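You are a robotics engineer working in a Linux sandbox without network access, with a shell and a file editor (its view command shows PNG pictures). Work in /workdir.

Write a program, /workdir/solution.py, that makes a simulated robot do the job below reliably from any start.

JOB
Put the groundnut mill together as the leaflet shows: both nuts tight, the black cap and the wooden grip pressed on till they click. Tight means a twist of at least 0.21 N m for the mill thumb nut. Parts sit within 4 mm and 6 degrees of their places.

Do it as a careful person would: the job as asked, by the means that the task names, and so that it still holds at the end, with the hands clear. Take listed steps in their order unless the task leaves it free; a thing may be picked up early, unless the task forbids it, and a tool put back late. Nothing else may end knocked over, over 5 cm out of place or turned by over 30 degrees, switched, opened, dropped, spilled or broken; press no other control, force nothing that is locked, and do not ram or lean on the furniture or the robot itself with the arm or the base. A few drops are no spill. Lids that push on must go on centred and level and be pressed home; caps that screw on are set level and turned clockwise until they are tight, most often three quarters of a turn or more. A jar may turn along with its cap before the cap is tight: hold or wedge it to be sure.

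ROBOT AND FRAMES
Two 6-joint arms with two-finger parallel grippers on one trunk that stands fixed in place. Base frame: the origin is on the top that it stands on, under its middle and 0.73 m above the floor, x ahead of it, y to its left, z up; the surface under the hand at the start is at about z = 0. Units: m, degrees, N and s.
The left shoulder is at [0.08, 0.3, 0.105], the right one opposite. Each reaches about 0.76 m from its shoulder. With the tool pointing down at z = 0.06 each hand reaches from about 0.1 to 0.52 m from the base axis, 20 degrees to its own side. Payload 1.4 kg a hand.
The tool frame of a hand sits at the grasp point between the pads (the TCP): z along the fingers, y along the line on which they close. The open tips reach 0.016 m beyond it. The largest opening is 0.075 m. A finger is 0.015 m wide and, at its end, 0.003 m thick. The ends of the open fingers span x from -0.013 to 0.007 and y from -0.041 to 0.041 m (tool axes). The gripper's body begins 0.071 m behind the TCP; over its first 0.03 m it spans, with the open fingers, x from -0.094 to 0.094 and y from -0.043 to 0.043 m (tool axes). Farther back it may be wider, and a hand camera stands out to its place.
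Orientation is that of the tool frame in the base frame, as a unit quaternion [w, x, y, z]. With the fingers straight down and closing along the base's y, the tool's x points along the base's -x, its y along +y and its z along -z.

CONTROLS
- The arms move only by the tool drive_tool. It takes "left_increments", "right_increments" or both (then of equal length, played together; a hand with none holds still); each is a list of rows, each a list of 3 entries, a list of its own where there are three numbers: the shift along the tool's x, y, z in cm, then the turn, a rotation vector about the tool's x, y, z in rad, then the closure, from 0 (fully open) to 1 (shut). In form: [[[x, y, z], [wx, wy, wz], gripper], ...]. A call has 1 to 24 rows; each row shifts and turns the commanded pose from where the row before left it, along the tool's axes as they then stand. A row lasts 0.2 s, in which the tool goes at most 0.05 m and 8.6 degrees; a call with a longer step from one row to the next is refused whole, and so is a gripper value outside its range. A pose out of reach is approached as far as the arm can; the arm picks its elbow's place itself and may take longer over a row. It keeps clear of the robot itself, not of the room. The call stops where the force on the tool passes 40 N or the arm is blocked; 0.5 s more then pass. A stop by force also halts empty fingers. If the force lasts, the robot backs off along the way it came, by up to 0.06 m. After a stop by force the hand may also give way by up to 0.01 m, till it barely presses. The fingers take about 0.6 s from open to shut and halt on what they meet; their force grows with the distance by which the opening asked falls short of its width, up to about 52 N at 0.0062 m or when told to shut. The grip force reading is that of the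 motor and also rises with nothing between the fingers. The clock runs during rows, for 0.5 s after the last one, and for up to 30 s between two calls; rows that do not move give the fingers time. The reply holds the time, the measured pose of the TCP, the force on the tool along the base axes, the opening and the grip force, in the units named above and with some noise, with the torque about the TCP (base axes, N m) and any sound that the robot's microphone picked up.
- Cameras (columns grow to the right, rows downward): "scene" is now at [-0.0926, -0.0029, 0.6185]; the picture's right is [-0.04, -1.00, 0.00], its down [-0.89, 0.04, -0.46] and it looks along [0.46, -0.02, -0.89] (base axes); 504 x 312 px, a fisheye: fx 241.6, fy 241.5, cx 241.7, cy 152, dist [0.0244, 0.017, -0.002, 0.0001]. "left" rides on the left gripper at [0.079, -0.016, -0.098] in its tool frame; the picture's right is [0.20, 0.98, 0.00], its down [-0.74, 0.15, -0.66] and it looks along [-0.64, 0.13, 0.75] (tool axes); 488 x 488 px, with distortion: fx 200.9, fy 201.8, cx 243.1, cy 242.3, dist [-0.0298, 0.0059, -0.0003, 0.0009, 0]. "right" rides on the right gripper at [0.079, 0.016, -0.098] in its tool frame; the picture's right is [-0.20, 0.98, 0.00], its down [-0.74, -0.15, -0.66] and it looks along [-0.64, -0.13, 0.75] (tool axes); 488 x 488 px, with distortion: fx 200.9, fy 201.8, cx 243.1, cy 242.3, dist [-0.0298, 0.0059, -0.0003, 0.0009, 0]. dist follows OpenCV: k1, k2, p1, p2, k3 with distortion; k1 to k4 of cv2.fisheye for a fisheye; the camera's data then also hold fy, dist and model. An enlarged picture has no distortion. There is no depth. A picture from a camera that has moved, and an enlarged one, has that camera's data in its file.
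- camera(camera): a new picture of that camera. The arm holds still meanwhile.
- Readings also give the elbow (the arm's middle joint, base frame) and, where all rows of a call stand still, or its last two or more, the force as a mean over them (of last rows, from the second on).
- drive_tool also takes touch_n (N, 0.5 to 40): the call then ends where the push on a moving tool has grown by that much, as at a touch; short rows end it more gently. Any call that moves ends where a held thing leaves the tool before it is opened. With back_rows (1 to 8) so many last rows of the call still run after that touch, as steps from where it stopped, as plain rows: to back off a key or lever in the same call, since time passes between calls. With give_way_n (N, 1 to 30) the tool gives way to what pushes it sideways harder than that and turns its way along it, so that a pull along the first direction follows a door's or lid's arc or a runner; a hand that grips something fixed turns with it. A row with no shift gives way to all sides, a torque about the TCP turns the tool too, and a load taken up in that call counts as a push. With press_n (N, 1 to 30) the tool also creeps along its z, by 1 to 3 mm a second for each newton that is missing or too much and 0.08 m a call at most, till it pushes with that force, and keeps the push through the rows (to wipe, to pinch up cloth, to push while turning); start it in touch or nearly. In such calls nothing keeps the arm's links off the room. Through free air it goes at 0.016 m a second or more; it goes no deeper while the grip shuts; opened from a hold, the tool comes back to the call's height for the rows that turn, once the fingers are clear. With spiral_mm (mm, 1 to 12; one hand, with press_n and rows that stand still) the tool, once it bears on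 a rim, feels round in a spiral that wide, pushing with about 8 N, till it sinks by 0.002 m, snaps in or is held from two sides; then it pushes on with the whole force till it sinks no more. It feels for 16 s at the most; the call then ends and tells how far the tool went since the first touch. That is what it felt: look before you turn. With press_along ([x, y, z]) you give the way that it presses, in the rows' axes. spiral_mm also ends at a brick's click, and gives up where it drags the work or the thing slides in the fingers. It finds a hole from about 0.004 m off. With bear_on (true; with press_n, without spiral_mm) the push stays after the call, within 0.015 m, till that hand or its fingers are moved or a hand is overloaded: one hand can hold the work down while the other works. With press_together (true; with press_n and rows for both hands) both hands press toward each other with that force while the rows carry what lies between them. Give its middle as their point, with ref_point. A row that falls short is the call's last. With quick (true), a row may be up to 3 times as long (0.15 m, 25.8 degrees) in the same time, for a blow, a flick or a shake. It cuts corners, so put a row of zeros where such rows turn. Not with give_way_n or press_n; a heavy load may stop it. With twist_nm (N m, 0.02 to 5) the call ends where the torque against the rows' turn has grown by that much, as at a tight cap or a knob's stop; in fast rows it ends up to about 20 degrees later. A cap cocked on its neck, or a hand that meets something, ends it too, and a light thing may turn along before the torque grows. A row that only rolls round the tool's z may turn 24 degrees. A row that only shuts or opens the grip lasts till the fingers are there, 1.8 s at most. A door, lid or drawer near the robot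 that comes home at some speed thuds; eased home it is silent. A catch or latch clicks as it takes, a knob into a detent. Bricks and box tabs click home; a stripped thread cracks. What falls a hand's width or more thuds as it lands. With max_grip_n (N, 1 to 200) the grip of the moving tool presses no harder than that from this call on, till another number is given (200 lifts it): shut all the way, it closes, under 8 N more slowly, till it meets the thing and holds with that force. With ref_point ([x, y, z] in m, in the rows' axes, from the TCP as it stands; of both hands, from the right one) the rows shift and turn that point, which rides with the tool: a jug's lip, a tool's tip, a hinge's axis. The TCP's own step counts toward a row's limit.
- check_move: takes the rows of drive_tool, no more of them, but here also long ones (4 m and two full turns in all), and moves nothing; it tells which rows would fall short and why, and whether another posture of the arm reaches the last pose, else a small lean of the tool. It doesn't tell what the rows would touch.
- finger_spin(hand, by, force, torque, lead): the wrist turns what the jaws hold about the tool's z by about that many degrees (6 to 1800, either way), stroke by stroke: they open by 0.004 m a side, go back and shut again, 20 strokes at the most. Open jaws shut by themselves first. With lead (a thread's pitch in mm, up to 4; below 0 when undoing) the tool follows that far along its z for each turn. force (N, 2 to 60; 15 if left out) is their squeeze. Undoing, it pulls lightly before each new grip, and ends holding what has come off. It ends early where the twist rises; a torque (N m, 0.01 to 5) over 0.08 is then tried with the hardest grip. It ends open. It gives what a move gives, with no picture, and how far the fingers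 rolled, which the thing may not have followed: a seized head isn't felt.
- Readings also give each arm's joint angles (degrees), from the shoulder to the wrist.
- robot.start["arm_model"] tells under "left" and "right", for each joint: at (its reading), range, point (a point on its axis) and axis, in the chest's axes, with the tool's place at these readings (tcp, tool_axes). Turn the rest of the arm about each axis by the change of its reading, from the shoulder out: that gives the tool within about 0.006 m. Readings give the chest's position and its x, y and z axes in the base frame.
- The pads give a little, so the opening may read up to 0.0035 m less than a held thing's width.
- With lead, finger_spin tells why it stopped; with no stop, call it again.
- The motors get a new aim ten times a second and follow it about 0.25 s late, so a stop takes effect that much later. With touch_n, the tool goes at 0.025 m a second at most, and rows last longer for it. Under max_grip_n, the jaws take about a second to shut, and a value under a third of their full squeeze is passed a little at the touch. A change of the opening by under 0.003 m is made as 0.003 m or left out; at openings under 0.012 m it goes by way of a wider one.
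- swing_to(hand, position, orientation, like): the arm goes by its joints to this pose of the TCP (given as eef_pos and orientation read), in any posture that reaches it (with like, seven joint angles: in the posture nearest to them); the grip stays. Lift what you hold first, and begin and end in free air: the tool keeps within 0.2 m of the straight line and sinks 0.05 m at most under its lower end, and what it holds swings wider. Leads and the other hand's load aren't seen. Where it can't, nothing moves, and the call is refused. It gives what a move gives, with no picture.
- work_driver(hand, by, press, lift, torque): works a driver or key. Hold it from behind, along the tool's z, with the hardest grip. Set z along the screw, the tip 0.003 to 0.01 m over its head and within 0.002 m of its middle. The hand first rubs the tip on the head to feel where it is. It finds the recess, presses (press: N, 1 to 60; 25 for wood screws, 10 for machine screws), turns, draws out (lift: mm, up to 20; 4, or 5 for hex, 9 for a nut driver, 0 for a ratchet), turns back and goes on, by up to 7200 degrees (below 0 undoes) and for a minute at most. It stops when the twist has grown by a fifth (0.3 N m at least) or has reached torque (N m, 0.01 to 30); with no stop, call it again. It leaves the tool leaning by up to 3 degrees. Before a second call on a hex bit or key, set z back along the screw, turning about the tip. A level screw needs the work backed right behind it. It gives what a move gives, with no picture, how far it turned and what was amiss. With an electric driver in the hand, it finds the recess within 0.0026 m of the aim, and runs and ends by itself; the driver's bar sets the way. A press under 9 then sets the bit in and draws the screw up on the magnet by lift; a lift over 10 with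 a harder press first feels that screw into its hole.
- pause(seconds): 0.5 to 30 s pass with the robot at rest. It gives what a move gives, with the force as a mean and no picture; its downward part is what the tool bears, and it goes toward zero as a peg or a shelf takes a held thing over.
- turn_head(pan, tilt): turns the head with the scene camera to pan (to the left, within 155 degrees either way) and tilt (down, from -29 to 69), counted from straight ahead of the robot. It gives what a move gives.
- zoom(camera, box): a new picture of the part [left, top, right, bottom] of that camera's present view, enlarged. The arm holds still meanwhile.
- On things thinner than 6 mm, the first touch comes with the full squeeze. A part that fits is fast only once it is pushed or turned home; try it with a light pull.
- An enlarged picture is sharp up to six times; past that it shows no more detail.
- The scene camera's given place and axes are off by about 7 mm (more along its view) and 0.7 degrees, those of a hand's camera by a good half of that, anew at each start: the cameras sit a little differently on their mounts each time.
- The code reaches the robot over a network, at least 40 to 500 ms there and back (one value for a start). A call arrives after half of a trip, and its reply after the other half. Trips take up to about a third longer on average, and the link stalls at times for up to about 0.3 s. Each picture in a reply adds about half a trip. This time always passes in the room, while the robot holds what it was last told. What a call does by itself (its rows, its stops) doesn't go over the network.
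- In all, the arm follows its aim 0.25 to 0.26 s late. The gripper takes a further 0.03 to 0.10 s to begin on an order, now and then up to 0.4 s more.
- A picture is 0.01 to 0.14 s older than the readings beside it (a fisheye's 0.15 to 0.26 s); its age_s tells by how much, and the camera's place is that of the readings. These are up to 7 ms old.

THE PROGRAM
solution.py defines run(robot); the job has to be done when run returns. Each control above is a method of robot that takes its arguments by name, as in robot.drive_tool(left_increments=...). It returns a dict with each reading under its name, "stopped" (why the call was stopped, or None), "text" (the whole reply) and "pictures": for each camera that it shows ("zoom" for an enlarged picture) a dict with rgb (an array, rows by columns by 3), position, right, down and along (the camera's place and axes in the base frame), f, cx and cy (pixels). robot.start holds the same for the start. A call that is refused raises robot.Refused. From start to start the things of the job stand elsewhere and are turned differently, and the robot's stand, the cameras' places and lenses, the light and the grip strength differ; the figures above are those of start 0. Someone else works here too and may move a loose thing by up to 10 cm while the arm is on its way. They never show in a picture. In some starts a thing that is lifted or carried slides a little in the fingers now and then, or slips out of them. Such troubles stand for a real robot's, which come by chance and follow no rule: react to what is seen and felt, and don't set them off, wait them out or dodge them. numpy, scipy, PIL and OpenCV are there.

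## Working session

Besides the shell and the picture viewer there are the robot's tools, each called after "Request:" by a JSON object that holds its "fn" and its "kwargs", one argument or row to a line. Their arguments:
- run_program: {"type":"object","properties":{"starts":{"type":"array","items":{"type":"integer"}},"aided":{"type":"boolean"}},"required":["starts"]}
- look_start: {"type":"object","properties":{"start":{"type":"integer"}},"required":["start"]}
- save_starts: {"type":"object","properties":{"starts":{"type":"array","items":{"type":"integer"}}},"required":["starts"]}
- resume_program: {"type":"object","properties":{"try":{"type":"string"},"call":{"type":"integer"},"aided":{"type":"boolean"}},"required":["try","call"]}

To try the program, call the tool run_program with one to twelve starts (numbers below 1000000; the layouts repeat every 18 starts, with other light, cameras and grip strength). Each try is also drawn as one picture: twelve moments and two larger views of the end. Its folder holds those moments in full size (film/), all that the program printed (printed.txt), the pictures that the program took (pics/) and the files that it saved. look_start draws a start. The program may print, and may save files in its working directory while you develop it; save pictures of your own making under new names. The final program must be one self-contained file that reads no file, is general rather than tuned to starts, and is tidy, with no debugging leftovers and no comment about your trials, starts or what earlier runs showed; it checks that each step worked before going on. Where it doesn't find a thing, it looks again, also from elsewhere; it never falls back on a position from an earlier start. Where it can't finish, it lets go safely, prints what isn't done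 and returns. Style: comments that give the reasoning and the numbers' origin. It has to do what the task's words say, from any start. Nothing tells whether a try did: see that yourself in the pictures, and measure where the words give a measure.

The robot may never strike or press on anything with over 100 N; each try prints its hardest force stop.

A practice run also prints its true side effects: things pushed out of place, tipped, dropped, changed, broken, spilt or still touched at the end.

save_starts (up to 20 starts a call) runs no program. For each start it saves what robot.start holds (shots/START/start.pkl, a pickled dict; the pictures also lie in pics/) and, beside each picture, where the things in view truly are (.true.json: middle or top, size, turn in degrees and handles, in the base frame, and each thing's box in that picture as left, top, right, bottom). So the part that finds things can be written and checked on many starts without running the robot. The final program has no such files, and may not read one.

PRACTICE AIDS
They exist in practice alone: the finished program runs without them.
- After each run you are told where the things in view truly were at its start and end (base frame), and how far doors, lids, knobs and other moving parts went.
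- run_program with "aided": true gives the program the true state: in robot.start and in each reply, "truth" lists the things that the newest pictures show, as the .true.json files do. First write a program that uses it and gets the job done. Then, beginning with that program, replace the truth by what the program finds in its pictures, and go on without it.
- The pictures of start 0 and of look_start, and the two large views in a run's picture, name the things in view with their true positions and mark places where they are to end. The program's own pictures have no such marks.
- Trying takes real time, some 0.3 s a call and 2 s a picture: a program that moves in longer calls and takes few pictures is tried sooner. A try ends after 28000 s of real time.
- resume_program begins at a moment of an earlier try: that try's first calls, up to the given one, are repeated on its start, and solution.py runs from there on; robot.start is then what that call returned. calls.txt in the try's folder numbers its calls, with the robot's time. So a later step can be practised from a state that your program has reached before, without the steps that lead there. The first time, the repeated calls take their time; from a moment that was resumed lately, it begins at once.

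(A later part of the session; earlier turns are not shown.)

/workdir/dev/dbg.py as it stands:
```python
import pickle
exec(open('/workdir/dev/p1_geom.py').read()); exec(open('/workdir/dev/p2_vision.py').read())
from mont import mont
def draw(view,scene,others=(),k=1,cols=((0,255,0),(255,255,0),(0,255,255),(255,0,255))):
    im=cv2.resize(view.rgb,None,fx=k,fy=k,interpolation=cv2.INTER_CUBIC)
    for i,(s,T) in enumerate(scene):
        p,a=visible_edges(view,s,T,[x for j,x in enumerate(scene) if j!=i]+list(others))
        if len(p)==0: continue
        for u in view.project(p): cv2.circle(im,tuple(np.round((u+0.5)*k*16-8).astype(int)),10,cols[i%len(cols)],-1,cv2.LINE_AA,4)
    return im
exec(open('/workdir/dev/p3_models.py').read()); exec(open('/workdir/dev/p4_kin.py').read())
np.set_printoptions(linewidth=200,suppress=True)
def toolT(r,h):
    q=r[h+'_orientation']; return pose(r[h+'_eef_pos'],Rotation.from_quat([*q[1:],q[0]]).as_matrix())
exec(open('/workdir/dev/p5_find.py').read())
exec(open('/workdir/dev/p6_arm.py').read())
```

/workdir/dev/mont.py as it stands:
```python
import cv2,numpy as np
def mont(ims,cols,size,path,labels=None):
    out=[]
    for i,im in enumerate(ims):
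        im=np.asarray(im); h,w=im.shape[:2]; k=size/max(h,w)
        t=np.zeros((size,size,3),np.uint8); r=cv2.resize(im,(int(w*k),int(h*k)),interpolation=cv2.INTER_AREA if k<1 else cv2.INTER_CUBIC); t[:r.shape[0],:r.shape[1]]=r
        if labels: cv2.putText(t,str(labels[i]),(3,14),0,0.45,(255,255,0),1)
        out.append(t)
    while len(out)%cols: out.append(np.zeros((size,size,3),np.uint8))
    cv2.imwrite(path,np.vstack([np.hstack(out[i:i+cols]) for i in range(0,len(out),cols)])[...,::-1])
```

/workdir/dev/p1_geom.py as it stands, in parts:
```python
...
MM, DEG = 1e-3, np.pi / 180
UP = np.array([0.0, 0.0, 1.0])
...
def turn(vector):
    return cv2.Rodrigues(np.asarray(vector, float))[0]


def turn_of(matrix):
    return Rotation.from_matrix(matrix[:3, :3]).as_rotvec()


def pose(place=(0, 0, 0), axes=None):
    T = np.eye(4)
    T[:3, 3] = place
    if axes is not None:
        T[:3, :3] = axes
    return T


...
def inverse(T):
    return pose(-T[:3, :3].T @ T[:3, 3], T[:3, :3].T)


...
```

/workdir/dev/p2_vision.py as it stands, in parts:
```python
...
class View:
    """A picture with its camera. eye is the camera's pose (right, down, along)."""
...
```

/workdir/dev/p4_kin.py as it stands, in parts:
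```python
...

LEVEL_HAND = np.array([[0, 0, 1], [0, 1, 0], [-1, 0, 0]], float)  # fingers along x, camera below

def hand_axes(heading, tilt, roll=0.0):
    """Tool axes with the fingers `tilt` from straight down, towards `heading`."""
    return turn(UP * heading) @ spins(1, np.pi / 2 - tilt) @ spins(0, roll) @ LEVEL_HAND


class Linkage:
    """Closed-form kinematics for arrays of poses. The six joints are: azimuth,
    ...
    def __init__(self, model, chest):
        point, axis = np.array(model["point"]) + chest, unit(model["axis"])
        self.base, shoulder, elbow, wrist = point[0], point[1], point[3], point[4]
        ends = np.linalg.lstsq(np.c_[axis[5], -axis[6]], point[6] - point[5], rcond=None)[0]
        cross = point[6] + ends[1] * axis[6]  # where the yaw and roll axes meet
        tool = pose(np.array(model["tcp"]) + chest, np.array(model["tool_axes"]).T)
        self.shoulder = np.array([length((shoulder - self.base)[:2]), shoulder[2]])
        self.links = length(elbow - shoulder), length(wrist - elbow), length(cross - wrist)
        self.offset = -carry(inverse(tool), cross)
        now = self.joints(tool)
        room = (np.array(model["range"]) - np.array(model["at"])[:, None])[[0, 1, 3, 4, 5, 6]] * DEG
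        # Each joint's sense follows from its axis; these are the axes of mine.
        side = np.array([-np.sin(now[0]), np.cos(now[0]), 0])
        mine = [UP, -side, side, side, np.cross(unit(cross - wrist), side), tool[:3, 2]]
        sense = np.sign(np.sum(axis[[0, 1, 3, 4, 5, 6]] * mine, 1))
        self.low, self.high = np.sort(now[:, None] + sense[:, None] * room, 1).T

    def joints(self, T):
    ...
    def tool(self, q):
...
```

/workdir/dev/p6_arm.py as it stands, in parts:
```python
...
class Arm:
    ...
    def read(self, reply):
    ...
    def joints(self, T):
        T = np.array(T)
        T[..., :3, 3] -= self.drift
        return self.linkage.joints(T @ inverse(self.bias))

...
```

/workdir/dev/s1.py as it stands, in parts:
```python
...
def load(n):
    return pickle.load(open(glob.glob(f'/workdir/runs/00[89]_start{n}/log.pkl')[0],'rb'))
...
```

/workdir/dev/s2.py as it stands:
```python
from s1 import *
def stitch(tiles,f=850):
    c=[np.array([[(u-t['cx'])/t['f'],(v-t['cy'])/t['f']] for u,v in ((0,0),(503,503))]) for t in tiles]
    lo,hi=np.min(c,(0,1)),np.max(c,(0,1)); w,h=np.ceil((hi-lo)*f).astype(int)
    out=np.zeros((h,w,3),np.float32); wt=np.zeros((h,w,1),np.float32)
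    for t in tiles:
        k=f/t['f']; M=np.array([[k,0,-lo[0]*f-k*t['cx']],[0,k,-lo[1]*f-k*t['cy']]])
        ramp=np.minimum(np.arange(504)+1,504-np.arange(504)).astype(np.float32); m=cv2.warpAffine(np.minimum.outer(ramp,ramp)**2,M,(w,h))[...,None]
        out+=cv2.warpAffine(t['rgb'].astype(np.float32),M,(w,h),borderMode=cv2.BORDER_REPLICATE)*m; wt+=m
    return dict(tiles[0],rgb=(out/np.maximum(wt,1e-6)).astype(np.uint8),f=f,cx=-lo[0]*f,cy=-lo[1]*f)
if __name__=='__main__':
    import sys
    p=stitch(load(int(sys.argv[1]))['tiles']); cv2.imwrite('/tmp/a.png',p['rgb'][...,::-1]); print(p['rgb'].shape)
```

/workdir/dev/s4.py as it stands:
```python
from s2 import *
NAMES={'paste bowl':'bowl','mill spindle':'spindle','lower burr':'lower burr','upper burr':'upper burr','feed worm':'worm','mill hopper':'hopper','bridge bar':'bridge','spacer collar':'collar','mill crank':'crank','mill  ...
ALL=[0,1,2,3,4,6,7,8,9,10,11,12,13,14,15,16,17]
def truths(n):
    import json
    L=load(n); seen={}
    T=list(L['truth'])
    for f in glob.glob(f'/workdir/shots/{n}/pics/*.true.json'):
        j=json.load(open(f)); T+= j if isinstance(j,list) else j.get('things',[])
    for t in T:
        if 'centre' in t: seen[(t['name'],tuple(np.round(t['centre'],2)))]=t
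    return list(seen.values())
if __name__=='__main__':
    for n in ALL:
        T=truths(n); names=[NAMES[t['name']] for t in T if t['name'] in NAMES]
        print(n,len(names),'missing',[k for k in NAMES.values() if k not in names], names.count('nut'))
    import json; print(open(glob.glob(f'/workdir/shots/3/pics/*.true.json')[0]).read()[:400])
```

View /tmp/a.png

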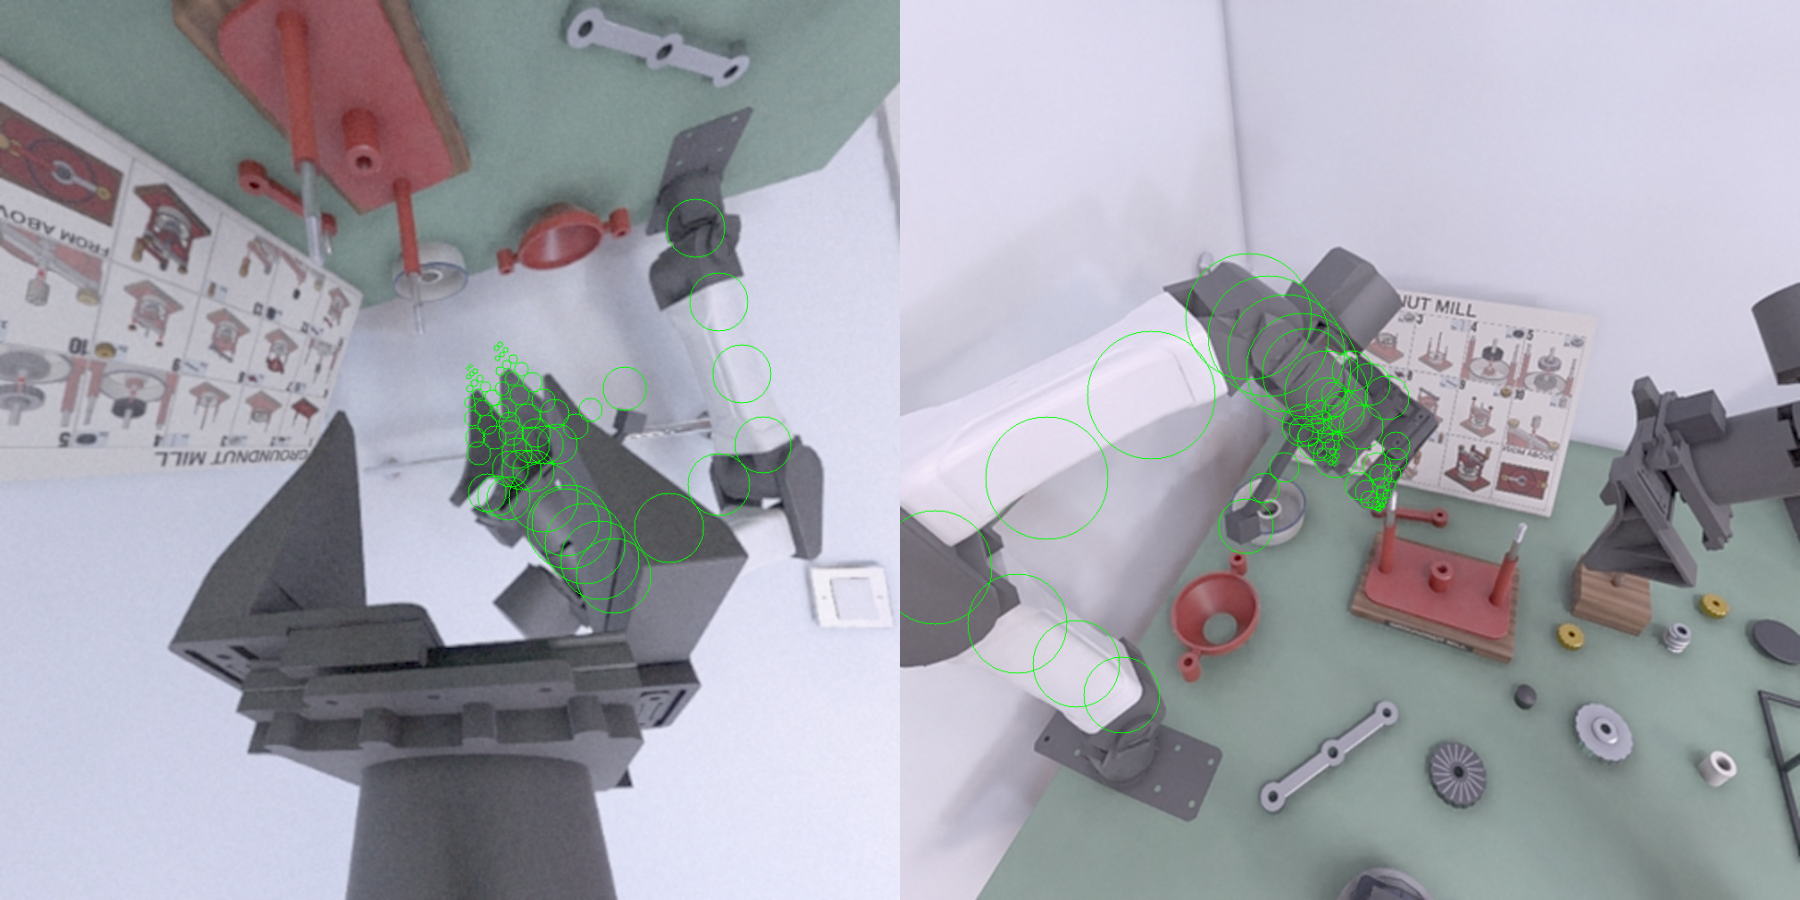

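```bash
cd /workdir/dev; python - <<'EOF'
import pickle,numpy as np
np.set_printoptions(linewidth=200,suppress=True,precision=2,formatter={'float':lambda x:f'{x:5.2f}'})
L=pickle.load(open('../runs/011_start0/log.pkl','rb'))
last=L[0][2]
for tag,c,q,f in L:
    print(tag[:6].ljust(6),f'{c[0]:5.1f}','lag',c-q,'dq',q-last,'F',np.round(f).astype(int)); last=q
EOF
```

```text
start    0.0 lag [-0.12 -0.37 -0.53  0.91 -0.21  0.61] dq [ 0.00  0.00  0.00  0.00  0.00  0.00] F [-3  2 -6]
small    0.1 lag [ 0.09 -0.24 -0.36  0.88 -0.08  0.85] dq [-0.11 -0.03 -0.08  0.34  0.17  0.06] F [-2  2 -4]
small    0.2 lag [ 0.07 -0.06 -0.07  0.66  0.21  0.95] dq [ 0.12 -0.09 -0.18  0.52  0.01  0.20] F [-3  2 -5]
small    0.3 lag [-0.04 -0.05 -0.30  0.86  0.48  0.69] dq [ 0.21  0.09  0.33  0.10  0.03  0.56] F [ 3 -4  4]
small    0.4 lag [ 0.02 -0.19 -0.34  0.97  0.49  0.86] dq [ 0.04  0.24  0.14  0.20  0.29  0.13] F [ 2 -2  4]
small    0.5 lag [-0.13 -0.20 -0.27  0.91  0.68  0.41] dq [ 0.26  0.11  0.02  0.36  0.11  0.74] F [ 1 -2  0]
small    0.6 lag [-0.19 -0.02 -0.16  0.83  0.70  0.62] dq [ 0.16 -0.09 -0.01  0.38  0.28  0.09] F [ 3 -2  4]
small    0.7 lag [-0.01 -0.06 -0.09  0.81  0.39  0.60] dq [-0.08  0.15  0.04  0.32  0.61  0.33] F [ 2 -2  4]
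small    0.8 lag [-0.00  0.10 -0.01  0.57  0.43  0.81] dq [ 0.10 -0.06  0.01  0.54  0.26  0.09] F [-2  2 -5]
small    0.9 lag [-0.35  0.11 -0.00  0.71  0.79  0.30] dq [ 0.45  0.08  0.10  0.16 -0.06  0.80] F [ 3 -3  4]
small    1.0 lag [-0.03  0.11 -0.01  0.72  0.46  0.68] dq [-0.22  0.11  0.11  0.30  0.63 -0.08] F [ 1 -1  0]
small    0.9 lag [-0.14  0.04 -0.06  0.29  0.23  0.29] dq [ 0.00 -0.04 -0.05  0.13 -0.06  0.10] F [ 4 -2  4]
small    0.8 lag [-0.03 -0.01  0.03  0.07 -0.21  0.00] dq [-0.21 -0.04 -0.19 -0.08  0.13 -0.02] F [-3  1 -5]
small    0.7 lag [ 0.12 -0.20 -0.25 -0.09 -0.49 -0.20] dq [-0.24  0.08  0.18 -0.14 -0.01 -0.09] F [1 3 1]
small    0.6 lag [ 0.05 -0.25 -0.28 -0.35 -0.60 -0.41] dq [-0.03 -0.05 -0.07 -0.04 -0.19 -0.09] F [0 2 2]
small    0.5 lag [-0.09 -0.07 -0.17 -0.54 -0.29 -0.69] dq [ 0.04 -0.28 -0.21 -0.11 -0.61 -0.02] F [-4  1 -4]
small    0.4 lag [-0.15  0.09  0.01 -0.71 -0.28 -0.52] dq [-0.04 -0.26 -0.28 -0.13 -0.30 -0.47] F [-3  1 -4]
small    0.3 lag [ 0.01  0.05  0.02 -0.76 -0.47 -0.53] dq [-0.26 -0.06 -0.11 -0.26 -0.11 -0.29] F [-1  3 -4]
small    0.2 lag [ 0.02  0.09  0.07 -0.71 -0.60 -0.22] dq [-0.11 -0.13 -0.16 -0.35 -0.17 -0.61] F [ 0  2 -2]
small    0.1 lag [-0.13  0.00  0.01 -0.59 -0.31 -0.43] dq [ 0.04 -0.01 -0.03 -0.42 -0.60 -0.10] F [ 1 -1  3]
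small    0.0 lag [-0.15  0.05 -0.04 -0.56 -0.39 -0.51] dq [-0.07 -0.15 -0.06 -0.33 -0.22 -0.22] F [ 3 -2  4]
small    0.1 lag [-0.04  0.07 -0.02  0.02  0.05 -0.16] dq [-0.01  0.08  0.08 -0.28 -0.14 -0.05] F [ 0  0 -1]
small    0.2 lag [-0.10  0.10  0.05  0.37  0.27  0.07] dq [ 0.16  0.06  0.04 -0.05  0.08  0.07] F [-2  2 -3]
small    0.3 lag [-0.20  0.13 -0.01  0.60  0.57  0.32] dq [ 0.20  0.07  0.16  0.07 -0.00  0.05] F [ 3 -3  3]
small    0.4 lag [-0.06  0.22  0.11  0.68  0.53  0.68] dq [-0.04  0.01 -0.02  0.23  0.34 -0.05] F [-1  0 -4]
small    0.5 lag [-0.01  0.19  0.18  0.56  0.39  0.71] dq [ 0.05  0.14  0.03  0.42  0.44  0.26] F [ 2 -2  2]
small    0.6 lag [-0.31  0.14  0.11  0.78  0.66  0.38] dq [ 0.40  0.14  0.17  0.08  0.03  0.63] F [ 2 -3  3]
small    0.7 lag [-0.17  0.22  0.35  0.32  0.53  0.64] dq [-0.04  0.02 -0.14  0.77  0.43  0.05] F [-2  2 -6]
small    0.8 lag [-0.12  0.30  0.27  0.51  0.59  0.36] dq [ 0.05  0.02  0.17  0.11  0.24  0.57] F [ 2 -2  3]
small    0.9 lag [-0.17  0.08  0.05  0.75  0.80  0.37] dq [ 0.15  0.32  0.32  0.06  0.10  0.29] F [ 2 -2  4]
small    1.0 lag [-0.02  0.16  0.13  0.76  0.47  0.54] dq [-0.05  0.02  0.02  0.29  0.63  0.13] F [ 3 -2  4]
pause    1.0 lag [-0.01  0.20  0.19  0.61  0.39  0.53] dq [-0.00 -0.04 -0.06  0.15  0.08  0.01] F [ 2 -2  3]
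big      0.2 lag [-0.24  0.04  0.09 -0.97 -0.61 -0.97] dq [-0.58 -0.63 -0.70 -0.82 -1.40 -0.90] F [-3  2 -5]
big     -0.6 lag [-0.09 -0.02 -0.09 -0.90 -0.60 -0.76] dq [-0.95 -0.74 -0.63 -2.48 -2.41 -2.61] F [-2  3 -4]
big      0.2 lag [-0.00  0.14  0.12  0.97  0.75  1.01] dq [ 0.71  0.64  0.59  0.53  1.05  0.64] F [ 2 -2  3]
big      1.0 lag [ 0.27  0.22 -0.02  1.08  0.70  1.01] dq [ 0.53  0.72  0.94  2.29  2.45  2.40] F [ 3 -3  4]
big      0.2 lag [ 0.09 -0.36 -0.42 -0.70 -0.64 -0.54] dq [-0.62 -0.22 -0.40 -0.62 -1.06 -0.85] F [-2  4 -4]
big      1.0 lag [ 0.12  0.18  0.28  0.80  0.85  1.02] dq [ 0.77  0.25  0.10  0.90  0.90  0.84] F [ 3 -2  3]
ramp    -0.2 lag [ 0.02  0.10  0.06 -0.86 -0.54 -0.48] dq [-1.10 -1.12 -0.99 -1.94 -2.21 -2.10] F [-2  3 -5]
ramp    -1.4 lag [-0.04 -0.10 -0.29 -0.29 -0.65 -0.51] dq [-1.14 -1.01 -0.85 -4.17 -3.48 -3.57] F [1 0 1]
ramp    -0.2 lag [-0.01 -0.23 -0.23  0.98  0.52  0.65] dq [ 1.17  1.33  1.14  2.33  2.42  2.44] F [ 3 -2  3]
ramp     1.0 lag [-0.05  0.04  0.03  0.77  0.59  0.55] dq [ 1.25  0.93  0.94  3.81  3.53  3.70] F [ 1 -1  1]
big      0.2 lag [-0.03  0.05  0.22 -1.19 -0.63 -0.61] dq [-0.82 -0.81 -0.99 -0.43 -1.18 -1.24] F [-2  2 -4]
dither   0.2 lag [-0.03  0.38  0.46 -0.22 -0.11  0.45] dq [-0.00 -0.33 -0.24 -0.98 -0.52 -1.06] F [ 2 -3  4]
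big      1.0 lag [ 0.33  0.07 -0.02  0.92  0.60  1.31] dq [ 0.44  1.11  1.28  1.27  1.70  1.54] F [ 3 -4  3]
dither   1.0 lag [-0.22  0.02 -0.20  0.34  0.25 -0.01] dq [ 0.55  0.04  0.18  0.58  0.35  1.31] F [ 1 -1  2]
```

```bash
cd /workdir/dev; python - <<'EOF'
from s4 import *
np.set_printoptions(linewidth=200,suppress=True,formatter={'float':lambda x:f'{x:6.2f}'})
for n in ALL[:8]:
    L=load(n); S=pickle.load(open(f'/workdir/shots/{n}/start.pkl','rb'))
    k=Linkage(S['arm_model']['left'],np.array(S['chest position'])); p,r=L['left']
    q=k.joints(toolT(r,'left'))/DEG; j=np.array(r['left_joint angles'])
    print(q,j, r['left_orientation'],r['left_eef_pos'])
print(r['text']); print(r.keys())
EOF
```

```text
[ -0.16 129.76  74.79  41.16   0.60  -0.32] [  0.30 -39.70   0.00  88.50  27.50  90.70   0.30] [0.787, -0.005, 0.617, 0.0] [0.2998, 0.3008, 0.529]
[ -0.85 129.64  74.78  41.21   0.24  -0.36] [  0.80 -39.50   0.00  88.40  27.60  90.20   0.40] [0.786, 0.001, 0.618, -0.007] [0.3007, 0.2968, 0.5286]
[  0.53 129.97  75.51  40.81  -0.69  -0.72] [ -0.50 -40.00   0.00  89.30  27.10  89.40   0.70] [0.786, -0.002, 0.618, -0.005] [0.301, 0.2997, 0.5264]
[  0.05 129.97  74.84  41.90   0.09   0.17] [  0.10 -40.00   0.00  88.70  28.00  90.30  -0.20] [0.784, 0.0, 0.621, 0.002] [0.2987, 0.3005, 0.5262]
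[  0.05 130.18  74.80  41.99   0.01  -0.49] [ -0.10 -40.20   0.00  88.60  28.20  89.90   0.50] [0.785, -0.003, 0.62, -0.003] [0.2969, 0.3, 0.5273]
[  0.67 129.77  74.82  41.13  -1.06  -0.86] [ -0.60 -39.70   0.00  88.40  27.40  89.10   0.80] [0.787, -0.001, 0.617, -0.007] [0.3001, 0.299, 0.5292]
[ -0.14 130.05  75.07  41.33   0.03  -0.47] [ -0.20 -40.00   0.00  88.70  27.70  89.60   0.60] [0.786, -0.002, 0.618, -0.004] [0.2986, 0.2993, 0.5277]
[  0.62 129.93  75.01  41.44  -0.29  -0.68] [ -0.50 -39.90   0.00  88.70  27.80  89.80   0.60] [0.785, -0.005, 0.619, -0.002] [0.2994, 0.3012, 0.5272]
time_s: 5.0
left_eef_pos: [0.2994, 0.3012, 0.5272]
left_orientation: [0.785, -0.005, 0.619, -0.002]
left_wrist_force: [-0.3, 0.8, -5.0]
left_wrist_torque: [-0.08, 0.09, -0.01]
left_opening: 0.0749
left_grip_force: 0.1
left_joint angles: [-0.5, -39.9, 0.0, 88.7, 27.8, 89.8, 0.6]
left_elbow: [-0.089, 0.2991, 0.3079]
right_eef_pos: [0.4, -0.2966, 0.1308]
right_orientation: [0.004, 0.003, 1.0, 0.004]
right_wrist_force: [0.5, 0.4, 0.4]
right_wrist_torque: [0.03, 0.06, -0.02]
right_opening: 0.0749
right_grip_force: 0.1
right_joint angles: [0.3, 24.8, 0.0, 72.9, 81.8, 89.5, 0.6]
right_elbow: [0.1908, -0.299, 0.3449]
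left joints allow a turn about the tool's z of: [110.0, -110.0]
chest position: [0.0, -0.0, 0.105]
chest axes: [[1.0, 0.0, 0.0], [0.0, 1.0, 0.0], [0.0, 0.0, 1.0]]
head pan, tilt: [10.3, 53.8]
dict_keys(['stopped', 'text', 'time_s', 'left_eef_pos', 'left_orientation', 'left_wrist_force', 'left_wrist_torque', 'left_opening', 'left_grip_force', 'left_joint angles', 'left_elbow', 'right_eef_pos', 'right_orientation', 'right_wrist_force', 'right_wrist_torque', 'right_opening', 'right_grip_force', 'right_joint angles', 'right_elbow', "left joints allow a turn about the tool's z of", 'chest position', 'chest axes', 'head pan, tilt', 'truth', 'pictures'])
```

```bash
cd /workdir/dev; python - <<'EOF'
s=open('p4_kin.py').read()
s=s.replace('''        room = (np.array(model["range"]) - np.array(model["at"])[:, None])[[0, 1, 3, 4, 5, 6]] * DEG
''','''        room = (np.array(model["range"]) - np.array(model["at"])[:, None])[MOVING] * DEG
''').replace('''        sense = np.sign(np.sum(axis[[0, 1, 3, 4, 5, 6]] * mine, 1))
        self.low, self.high = np.sort(now[:, None] + sense[:, None] * room, 1).T
''','''        self.sense = np.sign(np.sum(axis[MOVING] * mine, 1))
        self.zero = now - self.sense * np.array(model["at"])[MOVING] * DEG
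        self.low, self.high = np.sort(now[:, None] + self.sense[:, None] * room, 1).T

    def from_readings(self, degrees):
        return self.zero + self.sense * np.array(degrees)[MOVING] * DEG
''').replace('LEVEL_HAND = np','MOVING = [0, 1, 3, 4, 5, 6]  # of the seven joints in the readings, the third is fixed\nLEVEL_HAND = np',1)
open('p4_kin.py','w').write(s)
from s4 import *
np.set_printoptions(linewidth=200,suppress=True,formatter={'float':lambda x:f'{x:6.2f}'})
for n in ALL[:9]:
    L=load(n); S=pickle.load(open(f'/workdir/shots/{n}/start.pkl','rb'))
    k=Linkage(S['arm_model']['left'],np.array(S['chest position'])); p,r=L['left']
    Tj=k.tool(k.from_readings(r['left_joint angles'])); Tp=toolT(r,'left'); E=View(p).eye
    Tj0=k.tool(k.from_readings(S['left_joint angles'])); C0=inverse(Tj0)@View(S['pictures']['left']).eye
    d=inverse(C0)@inverse(Tj)@E; d2=inverse(C0)@inverse(Tp)@E
    print((Tj[:3,3]-Tp[:3,3])*1000,turn_of(inverse(Tj)@Tp)/DEG,'cam vs j',d[:3,3]*1000,turn_of(d)/DEG,'cam vs p',turn_of(d2)/DEG, (Tj0[:3,3]-S['left_eef_pos'])*1000)
print(S['arm_model']['left']['at'],S['left_joint angles'],k.zero/DEG,C0.round(4)*1000)
EOF
```

```text
[  0.34  -0.31  -0.29] [ -0.04  -0.11   0.02] cam vs j [  0.40  -0.43  -0.64] [ -0.15   0.06   0.01] cam vs p [ -0.04   0.06  -0.02] [ -0.03  -0.00  -0.38]
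[  0.50   0.02  -0.21] [ -0.00  -0.14   0.03] cam vs j [  0.19   0.11   0.15] [ -0.56  -0.23   0.05] cam vs p [ -0.43  -0.19   0.04] [  0.24  -0.25   0.31]
[ -0.16   0.11  -0.24] [  0.05  -0.05  -0.00] cam vs j [ -0.57   1.07   0.44] [ -0.49  -0.25  -0.16] cam vs p [ -0.45  -0.21  -0.11] [ -0.07   0.22  -0.05]
[  0.07  -0.02  -0.05] [  0.06   0.06   0.01] cam vs j [  0.08   0.40  -0.35] [ -0.09  -0.06  -0.04] cam vs p [ -0.15  -0.02  -0.02] [ -0.26   0.10  -0.64]
[  0.01  -0.13  -0.12] [ -0.06   0.00  -0.00] cam vs j [  0.26   0.65   0.60] [ -0.48  -0.09   0.07] cam vs p [ -0.47  -0.14   0.03] [ -0.05   0.07   0.11]
[ -0.29   0.17   0.89] [  0.08   0.10  -0.04] cam vs j [ -0.69   1.83  -1.08] [ -0.15  -0.07  -0.16] cam vs p [ -0.26  -0.06  -0.09] [  0.50   0.19   0.49]
[ -0.09   0.04   0.14] [ -0.10  -0.04   0.06] cam vs j [ -0.13   1.53  -0.89] [ -0.15  -0.12   0.06] cam vs p [ -0.08  -0.15  -0.05] [ -0.57  -0.11  -0.02]
[ -0.00  -0.17  -0.19] [ -0.02  -0.08  -0.05] cam vs j [ -0.40   1.58   0.69] [ -0.55  -0.18  -0.02] cam vs p [ -0.47  -0.22   0.01] [  0.03  -0.00   0.18]
[ -0.19   0.23   0.15] [  0.04   0.06  -0.01] cam vs j [ -0.73   0.87   0.42] [ -0.35  -0.08  -0.03] cam vs p [ -0.41  -0.06  -0.00] [ -0.18  -0.46  -0.18]
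[0.27, 24.89, 0.0, 72.75, 81.95, 89.53, 0.71] [0.3, 24.9, 0.0, 72.8, 81.9, 89.5, 0.7] [ -0.00  90.00 -13.75  13.75 -90.00  -0.00] [[204.60 -738.50 -642.40  79.10]
 [978.80 154.70 134.00 -16.50]
 [  0.40 -656.20 754.60 -97.70]
 [  0.00   0.00   0.00 1000.00]]
```

```bash
cd /workdir/dev; python - <<'EOF'
from dbg import *
np.set_printoptions(linewidth=200,suppress=True,formatter={'float':lambda x:f'{x:5.2f}'})
S=pickle.load(open(f'/workdir/shots/0/start.pkl','rb')); k=Linkage(S['arm_model']['left'],np.array(S['chest position']))
base=k.joints(pose([0.3,0.13,0.26],hand_axes(-35*DEG,35*DEG)))
L=pickle.load(open('../runs/011_start0/log.pkl','rb'))
R=turn(UP*35*DEG); last=None
for tag,c,q,f in L[:33]:
    C,Q=k.tool(base+c*DEG),k.tool(base+q*DEG)
    if last is not None: print(tag[:6].ljust(6),f'{c[0]:4.1f}','dcmd',R@(C-last[0])[:3,3]*1000,'dpos',R@(Q-last[1])[:3,3]*1000,'lag',R@(C-Q)[:3,3]*1000,'rot lag',turn_of(inverse(Q)@C)/DEG)
    last=C,Q
EOF
```

```text
small   0.1 dcmd [-1.61  1.62 -0.61] dpos [-1.08 -0.02 -0.30] lag [-2.10  0.92 -0.71] rot lag [ 0.02  0.77  0.78]
small   0.2 dcmd [-1.62  1.62 -0.60] dpos [-1.43  0.83 -0.30] lag [-2.28  1.71 -1.01] rot lag [-0.25  0.65  0.90]
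small   0.3 dcmd [-1.63  1.61 -0.59] dpos [-1.23  1.58 -1.60] lag [-2.69  1.74 -0.00] rot lag [-0.46  0.61  0.73]
small   0.4 dcmd [-1.64  1.61 -0.58] dpos [-1.66  1.15 -0.00] lag [-2.67  2.19 -0.58] rot lag [-0.50  0.82  0.86]
small   0.5 dcmd [-1.65  1.60 -0.57] dpos [-1.77  2.18 -0.20] lag [-2.55  1.61 -0.95] rot lag [-0.59  0.85  0.54]
small   0.6 dcmd [-1.66  1.59 -0.55] dpos [-1.29  1.66 -1.00] lag [-2.93  1.54 -0.50] rot lag [-0.58  0.69  0.80]
small   0.7 dcmd [-1.67  1.59 -0.54] dpos [-1.73  1.60  0.00] lag [-2.87  1.53 -1.04] rot lag [-0.37  0.79  0.63]
small   0.8 dcmd [-1.68  1.58 -0.53] dpos [-2.00  1.29 -1.20] lag [-2.55  1.82 -0.37] rot lag [-0.41  0.48  0.83]
small   0.9 dcmd [-1.69  1.57 -0.52] dpos [-1.11  2.64 -0.40] lag [-3.13  0.76 -0.49] rot lag [-0.58  0.61  0.63]
small   1.0 dcmd [-1.70  1.57 -0.51] dpos [-1.68  0.66 -0.50] lag [-3.15  1.67 -0.49] rot lag [-0.42  0.62  0.74]
small   0.9 dcmd [ 1.70 -1.57  0.51] dpos [-0.30 -0.09 -0.10] lag [-1.15  0.19  0.11] rot lag [-0.15  0.19  0.41]
small   0.8 dcmd [ 1.69 -1.57  0.52] dpos [ 0.82 -0.65  1.00] lag [-0.27 -0.73 -0.37] rot lag [ 0.23  0.11  0.03]
small   0.7 dcmd [ 1.68 -1.58  0.53] dpos [ 0.06 -1.30 -0.40] lag [ 1.35 -1.01  0.56] rot lag [ 0.43 -0.15 -0.31]
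small   0.6 dcmd [ 1.67 -1.59  0.54] dpos [ 0.43 -0.79  0.20] lag [ 2.59 -1.80  0.90] rot lag [ 0.56 -0.40 -0.47]
small   0.5 dcmd [ 1.66 -1.59  0.55] dpos [ 1.59 -1.57  0.00] lag [ 2.66 -1.82  1.45] rot lag [ 0.32 -0.65 -0.64]
small   0.4 dcmd [ 1.65 -1.60  0.57] dpos [ 1.75 -1.46  0.50] lag [ 2.56 -1.97  1.52] rot lag [ 0.35 -0.80 -0.42]
small   0.3 dcmd [ 1.64 -1.61  0.58] dpos [ 1.40 -1.83  0.70] lag [ 2.80 -1.74  1.40] rot lag [ 0.46 -0.80 -0.56]
small   0.2 dcmd [ 1.63 -1.61  0.59] dpos [ 2.03 -1.51  0.80] lag [ 2.40 -1.85  1.19] rot lag [ 0.59 -0.73 -0.25]
small   0.1 dcmd [ 1.62 -1.62  0.60] dpos [ 1.73 -1.60  0.80] lag [ 2.30 -1.87  0.99] rot lag [ 0.38 -0.59 -0.33]
small   0.0 dcmd [ 1.61 -1.62  0.61] dpos [ 1.80 -1.18  0.20] lag [ 2.11 -2.31  1.40] rot lag [ 0.48 -0.64 -0.39]
small   0.1 dcmd [-1.61  1.62 -0.61] dpos [ 0.70 -0.48  0.40] lag [-0.21 -0.20  0.39] rot lag [-0.02 -0.07 -0.12]
small   0.2 dcmd [-1.62  1.62 -0.60] dpos [-0.02  1.08  0.20] lag [-1.81  0.33 -0.41] rot lag [-0.21  0.31  0.16]
small   0.3 dcmd [-1.63  1.61 -0.59] dpos [-0.75  1.06 -0.70] lag [-2.70  0.88 -0.30] rot lag [-0.45  0.46  0.50]
small   0.4 dcmd [-1.64  1.61 -0.58] dpos [-0.88  0.73 -0.20] lag [-3.46  1.75 -0.68] rot lag [-0.49  0.57  0.74]
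small   0.5 dcmd [-1.65  1.60 -0.57] dpos [-2.06  1.73 -0.20] lag [-3.05  1.62 -1.05] rot lag [-0.38  0.56  0.74]
small   0.6 dcmd [-1.66  1.59 -0.55] dpos [-1.06  2.56 -0.40] lag [-3.66  0.66 -1.20] rot lag [-0.48  0.75  0.66]
small   0.7 dcmd [-1.67  1.59 -0.54] dpos [-2.83  1.07 -0.40] lag [-2.50  1.18 -1.34] rot lag [-0.43  0.45  0.79]
small   0.8 dcmd [-1.68  1.58 -0.53] dpos [-0.84  1.37 -1.00] lag [-3.35  1.39 -0.87] rot lag [-0.51  0.49  0.48]
small   0.9 dcmd [-1.69  1.57 -0.52] dpos [-1.72  1.24 -0.40] lag [-3.32  1.73 -0.99] rot lag [-0.68  0.74  0.55]
small   1.0 dcmd [-1.70  1.57 -0.51] dpos [-1.29  1.66 -0.40] lag [-3.73  1.63 -1.09] rot lag [-0.42  0.75  0.60]
pause   1.0 dcmd [ 0.00  0.00  0.00] dpos [-0.39  0.21 -0.10] lag [-3.34  1.42 -0.99] rot lag [-0.35  0.61  0.57]
big     0.2 dcmd [13.33 -12.72  4.38] dpos [ 6.42 -7.59  2.10] lag [ 3.58 -3.71  1.29] rot lag [ 0.73 -0.94 -0.79]
```

```bash
cd /workdir/dev; cat t9.py; cat > s10.py <<'EOF'
from s4 import *
mont([load(n)[h][0]['rgb'] for n in (0,3,11) for h in ('left','right')],6,300,'/tmp/a.png')
EOF
python s10.py
```

```text
exec(open('dbg.py').read())
d=pickle.load(open('/workdir/shots/0/start.pkl','rb')); K=Linkage(d['arm_model']['left'],np.array(d['chest position']))
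def tips(l):
    v=View(l[2]); T=toolT(l[3],l[1]); v.eye=inverse(T)@v.eye
    g=v.rgb.mean(2); dark=(g<0.55*np.median(g)).astype(np.uint8); n,lab,st,_=cv2.connectedComponentsWithStats(dark)
    P=np.array([[6.5,s*38.8,15.5] for s in(-1,1)])*MM; U=[]
    for p in P:
        u=v.project(p)[0]; dn=unit(v.project(p+[0,0,.002])[0]-u); dn=np.array([0,-1.])
        ys,xs=np.nonzero(dark); q=np.c_[xs,ys]; q=q[np.linalg.norm(q-u,axis=1)<60]; e=q@dn; U.append(q[e>e.max()-4].mean(0))
    from scipy.optimize import least_squares
    r=least_squares(lambda t:(v.project(P+t)-U).ravel(),np.zeros(3),x_scale=1e-3); return r.x,r.fun
out={}
ims=[]
for s,S in ((0,(0.355,0.02)),(3,(0.405,0.12)),(14,(0.405,0.27))):
    L=pickle.load(open(f'../runs/007_start{s}/log.pkl','rb')); S=upright([*S,0],-90*DEG)
    for l in L[:2]: t,f=tips(l); print(s,l[1],'tips at',(t/MM).round(1),f.round(1))
    t=tips(L[0])[0]; rows=[]
    for i,l in enumerate(L):
        if l[0]!='view': continue
        T=toolT(l[3],'left'); vs=[View(l[2]),View(L[i+1][2])]
        for v in vs: v.eye=T@shifted(inverse(T)@v.eye,-t)
        oth=[(hand_solids(0.075),T)]
        S1,m=slide_to_edges(vs[0],STAND,S,oth,0.04); S1,sup,C=fit(vs[:1],STAND,S1,oth,spread=(0.02,0.1),reach=0.01); S1,sup,C=fit(vs,STAND,S1,oth,spread=(0.02,0.1),reach=0.003)
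        Tt=S@inverse(S1)@T; q=K.joints(T); dq=K.joints(Tt)-q
        print(' q',(q/DEG).round(0),'dq',(dq/DEG).round(2),'dp',((Tt-T)[:3,3]/MM).round(1),'dw',(turn_of(Tt@inverse(T))/DEG).round(1),round(sup,2)); rows.append((q,T,Tt))
        if i<16: ims.append(draw(vs[1],[(STAND,S1)],oth))
    out[s]=rows
pickle.dump(out,open('err.pkl','wb')); mont(ims,3,400,'../pics/a.png')
```

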